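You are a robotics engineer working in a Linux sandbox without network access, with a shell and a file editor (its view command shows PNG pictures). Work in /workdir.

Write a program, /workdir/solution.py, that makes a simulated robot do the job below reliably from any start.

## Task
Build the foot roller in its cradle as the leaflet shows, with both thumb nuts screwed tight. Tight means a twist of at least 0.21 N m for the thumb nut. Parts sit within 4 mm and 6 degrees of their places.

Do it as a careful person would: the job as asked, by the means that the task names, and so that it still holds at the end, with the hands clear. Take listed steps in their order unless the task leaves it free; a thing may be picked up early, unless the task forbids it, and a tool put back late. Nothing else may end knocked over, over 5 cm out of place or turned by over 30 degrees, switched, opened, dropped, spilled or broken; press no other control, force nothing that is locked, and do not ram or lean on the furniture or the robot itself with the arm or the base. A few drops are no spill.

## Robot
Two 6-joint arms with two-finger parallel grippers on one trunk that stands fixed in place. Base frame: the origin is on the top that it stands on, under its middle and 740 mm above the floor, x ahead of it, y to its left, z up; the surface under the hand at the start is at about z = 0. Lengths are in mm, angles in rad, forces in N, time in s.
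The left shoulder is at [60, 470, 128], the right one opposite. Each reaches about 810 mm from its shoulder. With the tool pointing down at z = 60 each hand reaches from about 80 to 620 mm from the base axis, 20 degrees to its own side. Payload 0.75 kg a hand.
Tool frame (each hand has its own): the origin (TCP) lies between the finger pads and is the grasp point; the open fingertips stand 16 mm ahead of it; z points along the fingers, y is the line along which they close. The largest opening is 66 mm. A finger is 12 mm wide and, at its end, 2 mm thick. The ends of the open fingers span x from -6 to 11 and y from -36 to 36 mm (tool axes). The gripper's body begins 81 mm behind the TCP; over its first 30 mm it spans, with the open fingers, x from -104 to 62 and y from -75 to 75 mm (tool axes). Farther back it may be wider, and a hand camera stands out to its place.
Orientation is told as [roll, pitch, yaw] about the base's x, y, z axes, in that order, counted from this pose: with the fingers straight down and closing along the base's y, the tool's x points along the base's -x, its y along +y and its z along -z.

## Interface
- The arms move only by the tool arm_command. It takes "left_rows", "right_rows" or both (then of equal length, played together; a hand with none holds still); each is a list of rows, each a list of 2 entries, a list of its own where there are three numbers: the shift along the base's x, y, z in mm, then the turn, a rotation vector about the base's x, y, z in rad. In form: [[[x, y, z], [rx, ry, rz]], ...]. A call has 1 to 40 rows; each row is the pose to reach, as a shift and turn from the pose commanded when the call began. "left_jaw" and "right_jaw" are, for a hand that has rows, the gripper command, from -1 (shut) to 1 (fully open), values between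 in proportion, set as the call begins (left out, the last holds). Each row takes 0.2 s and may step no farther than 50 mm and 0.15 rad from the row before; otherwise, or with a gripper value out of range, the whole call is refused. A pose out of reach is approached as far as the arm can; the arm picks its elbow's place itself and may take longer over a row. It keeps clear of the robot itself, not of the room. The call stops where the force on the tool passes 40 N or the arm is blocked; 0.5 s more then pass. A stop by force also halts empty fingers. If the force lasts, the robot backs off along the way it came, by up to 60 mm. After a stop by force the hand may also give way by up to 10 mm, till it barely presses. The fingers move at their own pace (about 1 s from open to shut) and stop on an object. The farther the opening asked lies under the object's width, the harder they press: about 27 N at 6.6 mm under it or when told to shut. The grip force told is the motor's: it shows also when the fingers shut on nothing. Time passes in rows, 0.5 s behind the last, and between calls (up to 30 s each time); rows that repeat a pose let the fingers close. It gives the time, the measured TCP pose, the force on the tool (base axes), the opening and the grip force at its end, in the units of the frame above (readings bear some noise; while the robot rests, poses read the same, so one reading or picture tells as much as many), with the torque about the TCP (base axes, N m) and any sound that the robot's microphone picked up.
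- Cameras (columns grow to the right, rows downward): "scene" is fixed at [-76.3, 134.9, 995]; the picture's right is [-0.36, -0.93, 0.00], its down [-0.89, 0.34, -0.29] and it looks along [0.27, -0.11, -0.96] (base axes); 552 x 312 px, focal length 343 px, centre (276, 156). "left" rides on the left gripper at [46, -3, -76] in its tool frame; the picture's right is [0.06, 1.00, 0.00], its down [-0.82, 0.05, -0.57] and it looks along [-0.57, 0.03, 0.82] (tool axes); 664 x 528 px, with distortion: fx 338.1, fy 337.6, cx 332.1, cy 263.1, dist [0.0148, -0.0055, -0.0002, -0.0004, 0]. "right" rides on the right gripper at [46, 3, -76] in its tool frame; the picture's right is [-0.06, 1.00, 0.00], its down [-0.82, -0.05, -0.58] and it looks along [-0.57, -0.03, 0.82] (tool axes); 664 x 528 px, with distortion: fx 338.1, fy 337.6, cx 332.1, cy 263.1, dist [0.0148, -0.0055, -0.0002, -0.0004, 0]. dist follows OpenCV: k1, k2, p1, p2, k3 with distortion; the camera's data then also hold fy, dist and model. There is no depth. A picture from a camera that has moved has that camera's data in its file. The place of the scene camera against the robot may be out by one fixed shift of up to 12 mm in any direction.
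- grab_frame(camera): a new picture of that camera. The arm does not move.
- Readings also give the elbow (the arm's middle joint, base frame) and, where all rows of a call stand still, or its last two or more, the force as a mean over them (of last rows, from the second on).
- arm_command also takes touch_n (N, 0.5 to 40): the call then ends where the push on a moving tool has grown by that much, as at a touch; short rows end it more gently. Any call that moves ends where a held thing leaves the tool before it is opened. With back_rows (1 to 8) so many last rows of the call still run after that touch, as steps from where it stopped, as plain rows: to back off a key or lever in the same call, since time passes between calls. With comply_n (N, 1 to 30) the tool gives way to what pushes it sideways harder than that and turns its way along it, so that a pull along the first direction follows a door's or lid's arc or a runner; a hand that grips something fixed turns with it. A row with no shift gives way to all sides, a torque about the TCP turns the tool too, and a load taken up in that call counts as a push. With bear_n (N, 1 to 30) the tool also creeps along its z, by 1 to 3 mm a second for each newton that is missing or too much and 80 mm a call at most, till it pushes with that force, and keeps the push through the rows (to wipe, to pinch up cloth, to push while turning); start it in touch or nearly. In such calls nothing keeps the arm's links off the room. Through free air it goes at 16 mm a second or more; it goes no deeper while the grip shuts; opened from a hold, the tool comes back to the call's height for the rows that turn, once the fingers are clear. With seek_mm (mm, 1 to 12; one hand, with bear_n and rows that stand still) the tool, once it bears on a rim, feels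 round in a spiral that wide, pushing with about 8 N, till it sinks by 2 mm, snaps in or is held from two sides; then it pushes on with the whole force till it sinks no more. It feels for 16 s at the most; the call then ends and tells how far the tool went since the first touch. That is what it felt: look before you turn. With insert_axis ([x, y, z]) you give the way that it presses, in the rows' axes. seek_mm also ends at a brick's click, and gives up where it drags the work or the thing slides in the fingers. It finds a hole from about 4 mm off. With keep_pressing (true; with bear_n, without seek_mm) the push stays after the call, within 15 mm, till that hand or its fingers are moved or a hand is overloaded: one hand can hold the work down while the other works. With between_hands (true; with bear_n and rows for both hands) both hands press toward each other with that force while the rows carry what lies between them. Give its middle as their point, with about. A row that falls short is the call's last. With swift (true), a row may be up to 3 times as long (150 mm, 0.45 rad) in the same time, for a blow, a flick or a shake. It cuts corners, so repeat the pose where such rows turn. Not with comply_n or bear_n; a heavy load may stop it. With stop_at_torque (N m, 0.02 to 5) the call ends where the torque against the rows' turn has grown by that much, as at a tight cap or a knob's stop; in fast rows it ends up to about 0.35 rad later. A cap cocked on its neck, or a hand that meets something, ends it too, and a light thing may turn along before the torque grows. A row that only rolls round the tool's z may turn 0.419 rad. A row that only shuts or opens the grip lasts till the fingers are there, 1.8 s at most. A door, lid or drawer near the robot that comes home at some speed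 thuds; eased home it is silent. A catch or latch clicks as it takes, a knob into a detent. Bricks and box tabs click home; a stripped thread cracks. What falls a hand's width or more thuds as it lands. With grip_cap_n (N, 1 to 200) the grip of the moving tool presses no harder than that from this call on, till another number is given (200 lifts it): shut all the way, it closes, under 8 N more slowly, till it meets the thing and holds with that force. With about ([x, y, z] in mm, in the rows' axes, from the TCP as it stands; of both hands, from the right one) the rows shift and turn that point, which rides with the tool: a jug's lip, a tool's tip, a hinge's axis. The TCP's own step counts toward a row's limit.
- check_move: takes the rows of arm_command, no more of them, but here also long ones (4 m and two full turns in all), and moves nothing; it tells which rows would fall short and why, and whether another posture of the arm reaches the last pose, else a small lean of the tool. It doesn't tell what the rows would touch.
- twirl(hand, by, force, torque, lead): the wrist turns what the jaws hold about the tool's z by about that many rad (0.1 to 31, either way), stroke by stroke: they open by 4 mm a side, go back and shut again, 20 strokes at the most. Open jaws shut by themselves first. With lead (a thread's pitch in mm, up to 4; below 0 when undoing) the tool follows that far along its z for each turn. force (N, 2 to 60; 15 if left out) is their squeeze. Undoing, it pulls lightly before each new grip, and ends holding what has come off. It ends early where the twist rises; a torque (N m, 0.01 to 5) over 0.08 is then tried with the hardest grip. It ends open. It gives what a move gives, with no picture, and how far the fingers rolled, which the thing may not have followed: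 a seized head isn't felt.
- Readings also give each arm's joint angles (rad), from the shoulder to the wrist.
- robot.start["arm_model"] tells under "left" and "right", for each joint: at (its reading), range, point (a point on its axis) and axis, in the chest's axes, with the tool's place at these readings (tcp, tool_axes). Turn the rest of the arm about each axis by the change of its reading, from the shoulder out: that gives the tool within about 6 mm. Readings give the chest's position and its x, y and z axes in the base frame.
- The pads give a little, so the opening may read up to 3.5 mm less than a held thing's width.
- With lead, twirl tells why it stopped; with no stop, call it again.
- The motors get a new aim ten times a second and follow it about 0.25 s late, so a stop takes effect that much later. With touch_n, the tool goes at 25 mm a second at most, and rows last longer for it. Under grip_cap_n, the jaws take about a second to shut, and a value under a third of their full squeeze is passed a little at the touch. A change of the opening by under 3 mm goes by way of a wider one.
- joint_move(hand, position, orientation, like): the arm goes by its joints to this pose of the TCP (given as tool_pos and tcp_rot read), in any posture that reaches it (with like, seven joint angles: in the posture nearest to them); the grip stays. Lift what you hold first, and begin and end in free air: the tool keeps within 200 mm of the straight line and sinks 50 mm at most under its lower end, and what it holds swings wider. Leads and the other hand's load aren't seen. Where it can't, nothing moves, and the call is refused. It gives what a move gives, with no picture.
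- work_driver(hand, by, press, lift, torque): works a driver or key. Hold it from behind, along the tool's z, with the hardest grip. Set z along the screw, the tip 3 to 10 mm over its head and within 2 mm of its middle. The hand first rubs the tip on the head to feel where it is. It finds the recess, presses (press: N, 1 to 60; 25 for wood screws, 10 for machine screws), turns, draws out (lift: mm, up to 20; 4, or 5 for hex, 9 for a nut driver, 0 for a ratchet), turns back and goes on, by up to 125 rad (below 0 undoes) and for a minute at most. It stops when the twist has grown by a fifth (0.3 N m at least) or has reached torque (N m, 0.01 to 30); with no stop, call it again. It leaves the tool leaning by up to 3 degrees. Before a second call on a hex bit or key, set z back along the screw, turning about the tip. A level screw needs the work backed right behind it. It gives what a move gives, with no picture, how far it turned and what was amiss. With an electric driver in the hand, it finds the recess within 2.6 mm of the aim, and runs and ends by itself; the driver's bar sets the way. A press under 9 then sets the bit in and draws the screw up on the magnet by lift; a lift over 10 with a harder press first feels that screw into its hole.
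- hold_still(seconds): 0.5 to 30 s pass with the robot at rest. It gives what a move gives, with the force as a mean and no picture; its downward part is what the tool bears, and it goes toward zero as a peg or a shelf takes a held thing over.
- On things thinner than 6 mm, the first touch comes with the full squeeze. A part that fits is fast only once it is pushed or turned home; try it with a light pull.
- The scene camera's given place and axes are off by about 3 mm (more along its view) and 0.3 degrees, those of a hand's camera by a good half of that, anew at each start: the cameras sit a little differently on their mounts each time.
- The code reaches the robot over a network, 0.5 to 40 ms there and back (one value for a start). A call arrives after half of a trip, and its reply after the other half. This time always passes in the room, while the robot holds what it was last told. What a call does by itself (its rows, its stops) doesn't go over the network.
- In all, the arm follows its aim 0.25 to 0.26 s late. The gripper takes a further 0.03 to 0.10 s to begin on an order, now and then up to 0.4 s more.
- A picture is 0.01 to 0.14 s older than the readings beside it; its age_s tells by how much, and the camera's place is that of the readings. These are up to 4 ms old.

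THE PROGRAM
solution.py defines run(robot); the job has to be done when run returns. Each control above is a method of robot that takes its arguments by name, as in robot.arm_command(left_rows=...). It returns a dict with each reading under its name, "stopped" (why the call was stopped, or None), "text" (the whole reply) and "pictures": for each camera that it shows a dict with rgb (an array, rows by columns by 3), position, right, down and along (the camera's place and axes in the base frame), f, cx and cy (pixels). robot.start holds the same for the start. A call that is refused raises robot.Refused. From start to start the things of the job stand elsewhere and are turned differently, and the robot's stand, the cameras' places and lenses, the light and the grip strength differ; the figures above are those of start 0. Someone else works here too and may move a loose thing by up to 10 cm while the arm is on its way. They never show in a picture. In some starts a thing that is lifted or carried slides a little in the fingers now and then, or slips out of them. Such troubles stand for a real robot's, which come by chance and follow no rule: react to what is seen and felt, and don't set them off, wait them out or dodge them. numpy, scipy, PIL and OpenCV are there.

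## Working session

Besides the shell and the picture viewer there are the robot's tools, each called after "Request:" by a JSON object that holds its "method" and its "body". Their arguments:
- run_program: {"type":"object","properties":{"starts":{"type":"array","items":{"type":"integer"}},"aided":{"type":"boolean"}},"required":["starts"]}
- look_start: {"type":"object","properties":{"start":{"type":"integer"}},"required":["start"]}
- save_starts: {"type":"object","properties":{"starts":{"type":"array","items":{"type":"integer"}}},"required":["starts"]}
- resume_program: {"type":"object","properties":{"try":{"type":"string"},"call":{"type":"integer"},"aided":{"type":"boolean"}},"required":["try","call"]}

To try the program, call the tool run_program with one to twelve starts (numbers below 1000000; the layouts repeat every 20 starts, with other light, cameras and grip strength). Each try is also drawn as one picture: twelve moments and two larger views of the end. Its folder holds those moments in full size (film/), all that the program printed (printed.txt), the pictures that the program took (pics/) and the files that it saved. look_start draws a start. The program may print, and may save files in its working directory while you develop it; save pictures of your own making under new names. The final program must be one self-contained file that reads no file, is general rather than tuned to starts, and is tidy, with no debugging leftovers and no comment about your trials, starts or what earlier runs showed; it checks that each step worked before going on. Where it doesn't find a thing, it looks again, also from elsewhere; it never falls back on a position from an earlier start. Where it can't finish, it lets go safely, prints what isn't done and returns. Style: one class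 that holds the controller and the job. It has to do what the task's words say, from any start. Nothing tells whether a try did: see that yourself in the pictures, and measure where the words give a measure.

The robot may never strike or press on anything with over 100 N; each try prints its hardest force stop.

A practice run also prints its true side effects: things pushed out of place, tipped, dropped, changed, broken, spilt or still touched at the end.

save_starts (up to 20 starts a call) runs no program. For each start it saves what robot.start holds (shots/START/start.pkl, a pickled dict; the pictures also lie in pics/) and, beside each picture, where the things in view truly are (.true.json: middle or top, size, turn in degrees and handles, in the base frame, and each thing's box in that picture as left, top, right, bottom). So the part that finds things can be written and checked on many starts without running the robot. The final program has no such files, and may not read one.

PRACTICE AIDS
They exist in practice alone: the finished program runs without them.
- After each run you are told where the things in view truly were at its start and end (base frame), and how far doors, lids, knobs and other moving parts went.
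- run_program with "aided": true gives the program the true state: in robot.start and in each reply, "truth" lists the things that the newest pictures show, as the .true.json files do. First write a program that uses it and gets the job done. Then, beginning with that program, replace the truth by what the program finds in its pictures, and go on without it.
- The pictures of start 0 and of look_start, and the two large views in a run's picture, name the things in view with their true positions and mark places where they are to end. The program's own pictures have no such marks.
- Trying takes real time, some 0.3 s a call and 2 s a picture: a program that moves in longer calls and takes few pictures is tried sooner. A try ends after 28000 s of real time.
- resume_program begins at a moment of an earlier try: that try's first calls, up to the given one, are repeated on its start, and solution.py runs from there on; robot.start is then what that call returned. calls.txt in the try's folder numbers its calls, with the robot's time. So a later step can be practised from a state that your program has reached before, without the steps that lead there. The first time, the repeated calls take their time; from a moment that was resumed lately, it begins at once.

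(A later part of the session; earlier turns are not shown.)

Request:
{"method": "run_program", "body": {"starts": [73,74,77,78,79,80,81,82,83,84,86,96]}}

```text
start 73: the program ran to its end; ended at 1211 s after 917 calls; force stops 0; side effects: none; picture: runs/021_start73/film.png
truly, at the start (base frame, mm): upper cheek middle [554.0, -265.0, 7.0], turned 175.0 degrees; axle middle [380.0, 359.0, 69.0], turned -91.0 degrees; axle middle [379.0, 314.0, 69.0], turned -91.0 degrees; axle middle [378.0, 269.0, 69.0], turned -91.0 degrees; ribbed roller middle [353.0, 83.0, 25.0], turned 78.0 degrees; ribbed roller middle [395.0, 146.0, 25.0], turned -95.0 degrees; ribbed roller middle [90.0, 195.0, 25.0], turned 31.0 degrees; ribbed roller middle [258.0, 256.0, 25.0], turned -100.0 degrees; fluted bead middle [196.0, -321.0, 16.0], turned 82.0 degrees; fluted bead middle [354.0, -177.0, 16.0], turned 164.0 degrees; fluted bead middle [386.0, -317.0, 16.0], turned 48.0 degrees; thumb nut middle [154.0, -106.0, 11.0], turned 11.0 degrees; thumb nut middle [202.0, -23.0, 11.0], turned 173.0 degrees; roller frame middle [280.0, 30.0, 81.0], turned -90.0 degrees; axle holder middle [379.0, 314.0, 18.0], turned -91.0 degrees; roller leaflet middle [573.0, 59.0, 133.0], turned -90.0 degrees
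truly, at the end (base frame, mm): upper cheek middle [280.0, 31.0, 133.0], turned -90.0 degrees; ribbed roller middle [279.0, -16.0, 51.0], turned -138.0 degrees; ribbed roller middle [280.0, 77.0, 51.0], turned -142.0 degrees; fluted bead middle [280.0, 31.0, 42.0], turned -151.0 degrees; thumb nut middle [280.0, -53.0, 150.0], turned 1.0 degrees; thumb nut middle [268.0, 23.0, 151.0], turned 103.0 degrees; axle holder middle [368.0, 318.0, 18.0], turned -93.0 degrees; roller frame middle [280.0, 30.0, 81.0], turned -90.0 degrees
Not done (the frame no longer stands in its cradle). Still to be fitted: nut.

start 74: the program ran to its end; ended at 855 s after 559 calls; force stops 0; side effects: none; picture: runs/021_start74/film.png
truly, at the start (base frame, mm): upper cheek middle [368.0, -284.0, 7.0], turned -77.0 degrees; axle middle [369.0, 241.0, 69.0], turned -85.0 degrees; axle middle [373.0, 196.0, 69.0], turned -85.0 degrees; axle middle [377.0, 152.0, 69.0], turned -85.0 degrees; ribbed roller middle [297.0, 257.0, 25.0], turned 80.0 degrees; ribbed roller middle [303.0, 442.0, 25.0], turned -12.0 degrees; ribbed roller middle [226.0, 261.0, 25.0], turned -155.0 degrees; ribbed roller middle [190.0, 109.0, 25.0], turned 160.0 degrees; fluted bead middle [108.0, -239.0, 16.0], turned -144.0 degrees; fluted bead middle [187.0, -127.0, 16.0], turned -152.0 degrees; fluted bead middle [560.0, -201.0, 16.0], turned 109.0 degrees; thumb nut middle [278.0, -177.0, 11.0], turned 0.0 degrees; thumb nut middle [367.0, -62.0, 11.0], turned -176.0 degrees; axle holder middle [373.0, 196.0, 18.0], turned -85.0 degrees; roller frame middle [280.0, 30.0, 81.0], turned -90.0 degrees; roller leaflet middle [567.0, 103.0, 133.0], turned -87.0 degrees
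truly, at the end (base frame, mm): upper cheek middle [280.0, 31.0, 133.0], turned -90.0 degrees; axle middle [280.0, 76.0, 76.0], turned -135.0 degrees; axle middle [280.0, 31.0, 76.0], turned -99.0 degrees; ribbed roller middle [280.0, 76.0, 100.0], turned 2.0 degrees; ribbed roller middle [280.0, 76.0, 51.0], turned -90.0 degrees; ribbed roller middle [281.0, -16.0, 51.0], turned 170.0 degrees; fluted bead middle [280.0, 31.0, 42.0], turned -138.0 degrees; thumb nut middle [280.0, -53.0, 150.0], turned 26.0 degrees; thumb nut middle [280.0, 113.0, 150.0], turned -155.0 degrees; axle holder middle [366.0, 202.0, 18.0], turned -85.0 degrees; roller leaflet middle [567.0, 103.0, 133.0], turned -87.0 degrees; roller frame middle [280.0, 30.0, 81.0], turned -90.0 degrees
The foot roller is built and both thumb nuts are tight.

start 77: the program ran to its end; ended at 863 s after 571 calls; force stops 0; side effects: none; picture: runs/021_start77/film.png
truly, at the start (base frame, mm): upper cheek middle [277.0, -409.0, 7.0], turned 53.0 degrees; axle middle [289.0, 264.0, 69.0], turned -93.0 degrees; axle middle [287.0, 219.0, 69.0], turned -93.0 degrees; axle middle [285.0, 174.0, 69.0], turned -93.0 degrees; ribbed roller middle [86.0, 292.0, 25.0], turned 118.0 degrees; ribbed roller middle [4.0, 227.0, 25.0], turned -98.0 degrees; ribbed roller middle [244.0, -160.0, 25.0], turned -82.0 degrees; ribbed roller middle [313.0, -76.0, 25.0], turned 15.0 degrees; fluted bead middle [84.0, 86.0, 16.0], turned 45.0 degrees; fluted bead middle [301.0, -243.0, 16.0], turned -10.0 degrees; fluted bead middle [135.0, -308.0, 16.0], turned -103.0 degrees; thumb nut middle [-54.0, -247.0, 11.0], turned 157.0 degrees; thumb nut middle [90.0, -168.0, 11.0], turned 131.0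 degrees; axle holder middle [287.0, 219.0, 18.0], turned -93.0 degrees
truly, at the end (base frame, mm): upper cheek middle [180.0, 31.0, 133.0], turned 90.0 degrees; axle middle [180.0, 76.0, 76.0], turned -147.0 degrees; axle middle [180.0, 30.0, 76.0], turned -101.0 degrees; axle middle [180.0, -15.0, 76.0], turned -101.0 degrees; ribbed roller middle [181.0, 76.0, 51.0], turned 106.0 degrees; ribbed roller middle [181.0, -16.0, 51.0], turned -86.0 degrees; ribbed roller middle [181.0, 76.0, 100.0], turned -46.0 degrees; ribbed roller middle [181.0, -15.0, 100.0], turned 47.0 degrees; fluted bead middle [181.0, 30.0, 75.0], turned -13.0 degrees; fluted bead middle [181.0, 30.0, 42.0], turned 73.0 degrees; fluted bead middle [181.0, 30.0, 108.0], turned 137.0 degrees; thumb nut middle [180.0, -53.0, 150.0], turned 115.0 degrees; thumb nut middle [180.0, 113.0, 150.0], turned -26.0 degrees; axle holder middle [280.0, 227.0, 18.0], turned -93.0 degrees
The foot roller is built and both thumb nuts are tight.

start 78: the program ran to its end; ended at 887 s after 594 calls; force stops 0; side effects: none; picture: runs/021_start78/film.png
truly, at the start (base frame, mm): upper cheek middle [256.0, -254.0, 7.0], turned -97.0 degrees; axle middle [280.0, 282.0, 69.0], turned -64.0 degrees; axle middle [300.0, 242.0, 69.0], turned -64.0 degrees; axle middle [319.0, 201.0, 69.0], turned -64.0 degrees; ribbed roller middle [292.0, 451.0, 25.0], turned -31.0 degrees; ribbed roller middle [70.0, 261.0, 25.0], turned 72.0 degrees; ribbed roller middle [188.0, 259.0, 25.0], turned 109.0 degrees; ribbed roller middle [-1.0, 103.0, 25.0], turned -57.0 degrees; fluted bead middle [35.0, -107.0, 16.0], turned 131.0 degrees; fluted bead middle [299.0, 46.0, 16.0], turned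 40.0 degrees; fluted bead middle [300.0, -62.0, 16.0], turned 100.0 degrees; thumb nut middle [196.0, -397.0, 11.0], turned -135.0 degrees; roller leaflet middle [474.0, 48.0, 133.0], turned -89.0 degrees; axle holder middle [300.0, 242.0, 18.0], turned -64.0 degrees; roller frame middle [180.0, 30.0, 81.0], turned -90.0 degrees
truly, at the end (base frame, mm): upper cheek middle [181.0, 30.0, 133.0], turned -90.0 degrees; axle middle [180.0, 76.0, 76.0], turned -115.0 degrees; axle middle [180.0, 30.0, 76.0], turned -102.0 degrees; axle middle [180.0, -16.0, 76.0], turned -100.0 degrees; ribbed roller middle [179.0, -17.0, 100.0], turned -111.0 degrees; ribbed roller middle [180.0, 76.0, 51.0], turned 74.0 degrees; ribbed roller middle [180.0, -17.0, 51.0], turned 75.0 degrees; ribbed roller middle [180.0, 76.0, 100.0], turned -91.0 degrees; fluted bead middle [181.0, 29.0, 108.0], turned 155.0 degrees; fluted bead middle [180.0, 29.0, 42.0], turned 8.0 degrees; fluted bead middle [181.0, 30.0, 75.0], turned 132.0 degrees; thumb nut middle [180.0, -53.0, 150.0], turned 145.0 degrees; thumb nut middle [180.0, 113.0, 150.0], turned 173.0 degrees; axle holder middle [294.0, 250.0, 18.0], turned -64.0 degrees; roller leaflet middle [474.0, 48.0, 133.0], turned -89.0 degrees
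The foot roller is built and both thumb nuts are tight.

start 79: the program ran to its end; ended at 824 s after 543 calls; force stops 0; side effects: none; picture: runs/021_start79/film.png
truly, at the start (base frame, mm): upper cheek middle [396.0, -175.0, 7.0], turned -84.0 degrees; axle middle [423.0, 301.0, 69.0], turned -89.0 degrees; axle middle [424.0, 256.0, 69.0], turned -89.0 degrees; axle middle [424.0, 211.0, 69.0], turned -89.0 degrees; ribbed roller middle [153.0, 14.0, 25.0], turned 163.0 degrees; ribbed roller middle [265.0, 355.0, 25.0], turned 34.0 degrees; ribbed roller middle [417.0, 117.0, 25.0], turned 89.0 degrees; fluted bead middle [184.0, 118.0, 16.0], turned -162.0 degrees; fluted bead middle [220.0, -176.0, 16.0], turned 95.0 degrees; fluted bead middle [153.0, -215.0, 16.0], turned -56.0 degrees; thumb nut middle [276.0, -226.0, 11.0], turned 38.0 degrees; thumb nut middle [493.0, -331.0, 11.0], turned 28.0 degrees; roller frame middle [280.0, 30.0, 81.0], turned -90.0 degrees; axle holder middle [424.0, 256.0, 18.0], turned -89.0 degrees; roller leaflet middle [569.0, -5.0, 133.0], turned -90.0 degrees
truly, at the end (base frame, mm): upper cheek middle [280.0, 31.0, 133.0], turned -90.0 degrees; axle middle [280.0, 77.0, 76.0], turned -128.0 degrees; axle middle [280.0, 31.0, 76.0], turned -102.0 degrees; ribbed roller middle [281.0, -15.0, 51.0], turned 173.0 degrees; ribbed roller middle [281.0, 77.0, 100.0], turned -20.0 degrees; ribbed roller middle [281.0, -15.0, 100.0], turned 144.0 degrees; ribbed roller middle [281.0, 76.0, 51.0], turned 45.0 degrees; fluted bead middle [281.0, 31.0, 42.0], turned -96.0 degrees; fluted bead middle [281.0, 31.0, 75.0], turned -34.0 degrees; thumb nut middle [280.0, -53.0, 150.0], turned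 62.0 degrees; thumb nut middle [280.0, 113.0, 150.0], turned 55.0 degrees; axle holder middle [417.0, 258.0, 18.0], turned -90.0 degrees; roller frame middle [280.0, 30.0, 81.0], turned -90.0 degrees
The foot roller is built and both thumb nuts are tight.

start 80: the program ran to its end; ended at 807 s after 553 calls; force stops 0; side effects: none; picture: runs/021_start80/film.png
truly, at the start (base frame, mm): upper cheek middle [390.0, -213.0, 7.0], turned 97.0 degrees; axle middle [409.0, 277.0, 69.0], turned -88.0 degrees; axle middle [410.0, 232.0, 69.0], turned -88.0 degrees; axle middle [411.0, 187.0, 69.0], turned -88.0 degrees; ribbed roller middle [135.0, 80.0, 25.0], turned -159.0 degrees; ribbed roller middle [287.0, 241.0, 25.0], turned 100.0 degrees; ribbed roller middle [205.0, 318.0, 25.0], turned -134.0 degrees; ribbed roller middle [391.0, 67.0, 25.0], turned 2.0 degrees; fluted bead middle [300.0, -217.0, 16.0], turned -37.0 degrees; fluted bead middle [412.0, -70.0, 16.0], turned 108.0 degrees; fluted bead middle [181.0, -60.0, 16.0], turned -124.0 degrees; thumb nut middle [104.0, -233.0, 11.0], turned 43.0 degrees; thumb nut middle [231.0, -322.0, 11.0], turned 63.0 degrees; roller frame middle [280.0, 30.0, 81.0], turned -90.0 degrees; axle holder middle [410.0, 232.0, 18.0], turned -88.0 degrees; roller leaflet middle [568.0, 62.0, 133.0], turned -90.0 degrees
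truly, at the end (base frame, mm): upper cheek middle [281.0, 31.0, 133.0], turned 90.0 degrees; axle middle [280.0, 77.0, 76.0], turned -147.0 degrees; axle middle [280.0, 30.0, 76.0], turned -101.0 degrees; ribbed roller middle [281.0, -16.0, 51.0], turned -146.0 degrees; ribbed roller middle [281.0, 77.0, 51.0], turned 49.0 degrees; ribbed roller middle [281.0, 76.0, 100.0], turned -42.0 degrees; fluted bead middle [281.0, 30.0, 75.0], turned 13.0 degrees; fluted bead middle [281.0, 30.0, 108.0], turned 155.0 degrees; fluted bead middle [281.0, 30.0, 42.0], turned -89.0 degrees; thumb nut middle [280.0, -53.0, 150.0], turned 33.0 degrees; thumb nut middle [280.0, 113.0, 150.0], turned 65.0 degrees; axle holder middle [402.0, 239.0, 18.0], turned -89.0 degrees; roller frame middle [280.0, 30.0, 81.0], turned -90.0 degrees
The foot roller is built and both thumb nuts are tight.

start 81: the program ran to its end; ended at 847 s after 576 calls; force stops 0; side effects: none; picture: runs/021_start81/film.png
truly, at the start (base frame, mm): upper cheek middle [125.0, -188.0, 7.0], turned -47.0 degrees; axle middle [386.0, 313.0, 69.0], turned -97.0 degrees; axle middle [380.0, 268.0, 69.0], turned -97.0 degrees; axle middle [374.0, 224.0, 69.0], turned -97.0 degrees; ribbed roller middle [147.0, 68.0, 25.0], turned -152.0 degrees; ribbed roller middle [228.0, 212.0, 25.0], turned 42.0 degrees; ribbed roller middle [352.0, 386.0, 25.0], turned 67.0 degrees; fluted bead middle [337.0, -362.0, 16.0], turned -61.0 degrees; fluted bead middle [530.0, -227.0, 16.0], turned 86.0 degrees; fluted bead middle [267.0, -382.0, 16.0], turned 121.0 degrees; thumb nut middle [411.0, -82.0, 11.0], turned -140.0 degrees; thumb nut middle [395.0, -150.0, 11.0], turned -105.0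 degrees; roller frame middle [280.0, 30.0, 81.0], turned -90.0 degrees; axle holder middle [380.0, 268.0, 18.0], turned -97.0 degrees; roller leaflet middle [556.0, 28.0, 133.0], turned -90.0 degrees
truly, at the end (base frame, mm): upper cheek middle [280.0, 31.0, 133.0], turned -90.0 degrees; axle middle [280.0, 77.0, 76.0], turned -153.0 degrees; axle middle [280.0, 31.0, 76.0], turned -100.0 degrees; ribbed roller middle [279.0, -15.0, 51.0], turned -139.0 degrees; ribbed roller middle [281.0, 76.0, 51.0], turned 94.0 degrees; ribbed roller middle [280.0, -15.0, 100.0], turned -16.0 degrees; ribbed roller middle [281.0, 76.0, 100.0], turned 21.0 degrees; fluted bead middle [280.0, 31.0, 42.0], turned 8.0 degrees; fluted bead middle [280.0, 31.0, 75.0], turned 141.0 degrees; thumb nut middle [280.0, 113.0, 150.0], turned -149.0 degrees; thumb nut middle [280.0, -53.0, 150.0], turned -68.0 degrees; axle holder middle [372.0, 271.0, 18.0], turned -98.0 degrees; roller frame middle [280.0, 30.0, 81.0], turned -90.0 degrees
The foot roller is built and both thumb nuts are tight.

start 82: the program ran to its end; ended at 863 s after 604 calls; force stops 0; side effects: none; picture: runs/021_start82/film.png
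truly, at the start (base frame, mm): upper cheek middle [445.0, -356.0, 7.0], turned 74.0 degrees; axle middle [449.0, 269.0, 69.0], turned -88.0 degrees; axle middle [451.0, 224.0, 69.0], turned -88.0 degrees; axle middle [453.0, 179.0, 69.0], turned -88.0 degrees; ribbed roller middle [458.0, 372.0, 25.0], turned 63.0 degrees; ribbed roller middle [184.0, 202.0, 25.0], turned 115.0 degrees; ribbed roller middle [603.0, 248.0, 25.0], turned -69.0 degrees; ribbed roller middle [320.0, 218.0, 25.0], turned 156.0 degrees; fluted bead middle [154.0, -208.0, 16.0], turned -160.0 degrees; fluted bead middle [204.0, -44.0, 16.0], turned -160.0 degrees; fluted bead middle [459.0, -111.0, 16.0], turned -150.0 degrees; thumb nut middle [310.0, -334.0, 11.0], turned -123.0 degrees; thumb nut middle [436.0, -8.0, 11.0], turned 126.0 degrees; roller frame middle [330.0, -20.0, 81.0], turned -90.0 degrees; axle holder middle [451.0, 224.0, 18.0], turned -88.0 degrees; roller leaflet middle [615.0, -61.0, 133.0], turned -92.0 degrees
truly, at the end (base frame, mm): upper cheek middle [331.0, -20.0, 133.0], turned 90.0 degrees; axle middle [330.0, -20.0, 76.0], turned -124.0 degrees; axle middle [330.0, 26.0, 76.0], turned -131.0 degrees; ribbed roller middle [330.0, 25.0, 100.0], turned -14.0 degrees; ribbed roller middle [329.0, -66.0, 51.0], turned -124.0 degrees; ribbed roller middle [330.0, 26.0, 51.0], turned 109.0 degrees; fluted bead middle [330.0, -20.0, 75.0], turned -136.0 degrees; fluted bead middle [330.0, -21.0, 42.0], turned -105.0 degrees; thumb nut middle [330.0, -103.0, 150.0], turned -96.0 degrees; thumb nut middle [330.0, 63.0, 150.0], turned 87.0 degrees; axle holder middle [444.0, 227.0, 18.0], turned -86.0 degrees; roller frame middle [330.0, -20.0, 81.0], turned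 -90.0 degrees
The foot roller is built and both thumb nuts are tight.

start 83: the program ran to its end; ended at 800 s after 522 calls; force stops 0; side effects: none; picture: runs/021_start83/film.png
truly, at the start (base frame, mm): upper cheek middle [314.0, -298.0, 7.0], turned -87.0 degrees; axle middle [257.0, 224.0, 69.0], turned -108.0 degrees; axle middle [243.0, 181.0, 69.0], turned -108.0 degrees; axle middle [229.0, 138.0, 69.0], turned -108.0 degrees; ribbed roller middle [266.0, 23.0, 25.0], turned 90.0 degrees; ribbed roller middle [98.0, 106.0, 25.0], turned -99.0 degrees; ribbed roller middle [26.0, 249.0, 25.0], turned 84.0 degrees; ribbed roller middle [146.0, 234.0, 25.0], turned 55.0 degrees; fluted bead middle [287.0, -94.0, 16.0], turned 160.0 degrees; fluted bead middle [228.0, -372.0, 16.0], turned 150.0 degrees; fluted bead middle [234.0, -269.0, 16.0], turned 98.0 degrees; thumb nut middle [167.0, -303.0, 11.0], turned -23.0 degrees; thumb nut middle [226.0, -491.0, 11.0], turned -75.0 degrees; roller leaflet middle [463.0, -68.0, 133.0], turned -89.0 degrees; axle holder middle [243.0, 181.0, 18.0], turned -108.0 degrees; large dark block middle [197.0, 755.0, 10.0], turned -100.0 degrees
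truly, at the end (base frame, mm): upper cheek middle [181.0, -71.0, 133.0], turned -90.0 degrees; axle middle [180.0, -71.0, 76.0], turned -108.0 degrees; axle middle [180.0, -25.0, 76.0], turned -136.0 degrees; ribbed roller middle [180.0, -117.0, 51.0], turned 136.0 degrees; ribbed roller middle [180.0, -25.0, 51.0], turned -102.0 degrees; ribbed roller middle [180.0, -117.0, 100.0], turned 98.0 degrees; ribbed roller middle [180.0, -25.0, 100.0], turned 35.0 degrees; fluted bead middle [180.0, -71.0, 75.0], turned -164.0 degrees; fluted bead middle [179.0, -71.0, 42.0], turned -153.0 degrees; fluted bead middle [180.0, -71.0, 108.0], turned 143.0 degrees; thumb nut middle [180.0, 13.0, 150.0], turned -3.0 degrees; thumb nut middle [180.0, -153.0, 150.0], turned -1.0 degrees; axle holder middle [237.0, 188.0, 18.0], turned -107.0 degrees; roller leaflet middle [463.0, -68.0, 133.0], turned -89.0 degrees; roller frame middle [180.0, -70.0, 81.0], turned -90.0 degrees; large dark block middle [197.0, 755.0, 10.0], turned -100.0 degrees
The foot roller is built and both thumb nuts are tight.

start 84: the program ran to its end; ended at 781 s after 525 calls; force stops 0; side effects: none; picture: runs/021_start84/film.png
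truly, at the start (base frame, mm): upper cheek middle [381.0, -119.0, 7.0], turned -78.0 degrees; axle middle [386.0, 376.0, 69.0], turned -122.0 degrees; axle middle [362.0, 338.0, 69.0], turned -122.0 degrees; axle middle [338.0, 300.0, 69.0], turned -122.0 degrees; ribbed roller middle [235.0, 419.0, 25.0], turned -30.0 degrees; ribbed roller middle [90.0, 265.0, 25.0], turned 173.0 degrees; ribbed roller middle [191.0, 187.0, 25.0], turned -171.0 degrees; ribbed roller middle [513.0, 395.0, 25.0], turned -74.0 degrees; fluted bead middle [201.0, 6.0, 16.0], turned -19.0 degrees; fluted bead middle [289.0, -208.0, 16.0], turned -118.0 degrees; fluted bead middle [254.0, -139.0, 16.0], turned 162.0 degrees; thumb nut middle [120.0, 130.0, 11.0], turned 9.0 degrees; thumb nut middle [286.0, -359.0, 11.0], turned -106.0 degrees; roller frame middle [280.0, 30.0, 81.0], turned -90.0 degrees; roller leaflet middle [541.0, -50.0, 133.0], turned -90.0 degrees; axle holder middle [362.0, 338.0, 18.0], turned -122.0 degrees
truly, at the end (base frame, mm): upper cheek middle [281.0, 31.0, 133.0], turned -90.0 degrees; axle middle [280.0, 31.0, 76.0], turned 103.0 degrees; axle middle [280.0, 77.0, 76.0], turned -172.0 degrees; ribbed roller middle [280.0, 77.0, 100.0], turned -97.0 degrees; ribbed roller middle [280.0, -16.0, 100.0], turned 161.0 degrees; ribbed roller middle [280.0, 76.0, 51.0], turned -153.0 degrees; fluted bead middle [280.0, 31.0, 42.0], turned 46.0 degrees; fluted bead middle [281.0, 31.0, 75.0], turned -72.0 degrees; thumb nut middle [280.0, 113.0, 150.0], turned -21.0 degrees; thumb nut middle [280.0, -53.0, 150.0], turned -58.0 degrees; axle holder middle [352.0, 342.0, 18.0], turned -120.0 degrees; roller frame middle [280.0, 30.0, 81.0], turned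 -90.0 degrees
The foot roller is built and both thumb nuts are tight.

start 86: the program ran to its end; ended at 847 s after 583 calls; force stops 0; side effects: none; picture: runs/021_start86/film.png
truly, at the start (base frame, mm): upper cheek middle [437.0, -431.0, 7.0], turned 31.0 degrees; axle middle [404.0, 297.0, 69.0], turned -80.0 degrees; axle middle [413.0, 252.0, 69.0], turned -80.0 degrees; ribbed roller middle [174.0, 101.0, 25.0], turned 146.0 degrees; ribbed roller middle [409.0, 127.0, 25.0], turned -162.0 degrees; ribbed roller middle [526.0, 343.0, 25.0], turned -106.0 degrees; ribbed roller middle [249.0, 281.0, 25.0], turned 26.0 degrees; fluted bead middle [443.0, -7.0, 16.0], turned -25.0 degrees; fluted bead middle [207.0, -401.0, 16.0], turned 133.0 degrees; fluted bead middle [433.0, -224.0, 16.0], turned 35.0 degrees; thumb nut middle [58.0, -110.0, 11.0], turned -136.0 degrees; thumb nut middle [314.0, -283.0, 11.0], turned -10.0 degrees; roller frame middle [330.0, -20.0, 81.0], turned -90.0 degrees; roller leaflet middle [603.0, -117.0, 133.0], turned -96.0 degrees; axle holder middle [413.0, 253.0, 18.0], turned -80.0 degrees
truly, at the end (base frame, mm): upper cheek middle [330.0, -19.0, 133.0], turned 90.0 degrees; axle middle [330.0, -19.0, 76.0], turned -125.0 degrees; axle middle [330.0, 27.0, 76.0], turned -132.0 degrees; ribbed roller middle [329.0, -65.0, 51.0], turned 156.0 degrees; ribbed roller middle [330.0, 27.0, 100.0], turned 158.0 degrees; ribbed roller middle [329.0, -65.0, 100.0], turned 180.0 degrees; ribbed roller middle [331.0, 27.0, 51.0], turned -19.0 degrees; fluted bead middle [329.0, -19.0, 108.0], turned 6.0 degrees; fluted bead middle [330.0, -19.0, 75.0], turned -169.0 degrees; fluted bead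 middle [329.0, -19.0, 42.0], turned 87.0 degrees; thumb nut middle [330.0, 63.0, 150.0], turned -164.0 degrees; thumb nut middle [330.0, -103.0, 150.0], turned 26.0 degrees; axle holder middle [405.0, 254.0, 18.0], turned -78.0 degrees; roller leaflet middle [603.0, -117.0, 133.0], turned -96.0 degrees; roller frame middle [330.0, -20.0, 81.0], turned -90.0 degrees
The foot roller is built and both thumb nuts are tight.

start 96: the program ran to its end; ended at 800 s after 530 calls; force stops 0; side effects: none; picture: runs/021_start96/film.png
truly, at the start (base frame, mm): upper cheek middle [395.0, -230.0, 7.0], turned 32.0 degrees; axle middle [395.0, 322.0, 69.0], turned -91.0 degrees; axle middle [394.0, 277.0, 69.0], turned -91.0 degrees; axle middle [393.0, 232.0, 69.0], turned -91.0 degrees; ribbed roller middle [308.0, 187.0, 25.0], turned -153.0 degrees; ribbed roller middle [251.0, 313.0, 25.0], turned 99.0 degrees; ribbed roller middle [440.0, 77.0, 25.0], turned -143.0 degrees; ribbed roller middle [529.0, 340.0, 25.0], turned -83.0 degrees; fluted bead middle [231.0, -260.0, 16.0], turned 5.0 degrees; fluted bead middle [251.0, -19.0, 16.0], turned -161.0 degrees; fluted bead middle [235.0, -390.0, 16.0], turned 178.0 degrees; thumb nut middle [446.0, -17.0, 11.0], turned 92.0 degrees; thumb nut middle [96.0, -125.0, 11.0], turned 68.0 degrees; roller frame middle [330.0, -20.0, 81.0], turned -90.0 degrees; axle holder middle [394.0, 277.0, 18.0], turned -91.0 degrees; roller leaflet middle [614.0, -55.0, 133.0], turned -87.0 degrees
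truly, at the end (base frame, mm): upper cheek middle [331.0, -19.0, 133.0], turned 90.0 degrees; axle middle [330.0, -19.0, 76.0], turned -117.0 degrees; axle middle [331.0, 26.0, 76.0], turned -145.0 degrees; ribbed roller middle [329.0, -65.0, 51.0], turned 172.0 degrees; ribbed roller middle [331.0, 26.0, 100.0], turned 41.0 degrees; ribbed roller middle [331.0, 26.0, 51.0], turned 167.0 degrees; ribbed roller middle [330.0, -64.0, 100.0], turned -158.0 degrees; fluted bead middle [331.0, -19.0, 75.0], turned 39.0 degrees; fluted bead middle [330.0, -19.0, 42.0], turned -115.0 degrees; thumb nut middle [330.0, 63.0, 150.0], turned 53.0 degrees; thumb nut middle [330.0, -103.0, 150.0], turned 56.0 degrees; axle holder middle [385.0, 278.0, 18.0], turned -91.0 degrees; roller frame middle [330.0, -20.0, 81.0], turned -90.0 degrees
The foot roller is built and both thumb nuts are tight.
```

```bash
cd /workdir; ls; ls runs | tail -20; ls runs/021_start73 | head; ls runs/021_start73/pics | wc -l; cat runs/021_start73/printed.txt; cmp solution.py dev/final021.py; wc -l dev/src/*.py
```

```text
dev
pics
runs
shots
solution.py
start0
020_start67
020_start68
020_start69
020_start70
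020_start71
020_start72
020_start75
020_start76
021_start73
021_start74
021_start77
021_start78
021_start79
021_start80
021_start81
021_start82
021_start83
021_start84
021_start86
021_start96
calls.txt
film
film.png
pics
printed.txt
solution.py
304
Not done (the frame no longer stands in its cradle). Still to be fitted: nut.
  238 dev/src/a_base.py
  379 dev/src/b_vision.py
  191 dev/src/c_room.py
  264 dev/src/d_ctrl.py
  287 dev/src/e_find.py
  284 dev/src/f_handle.py
  320 dev/src/g_job.py
 1963 total
```

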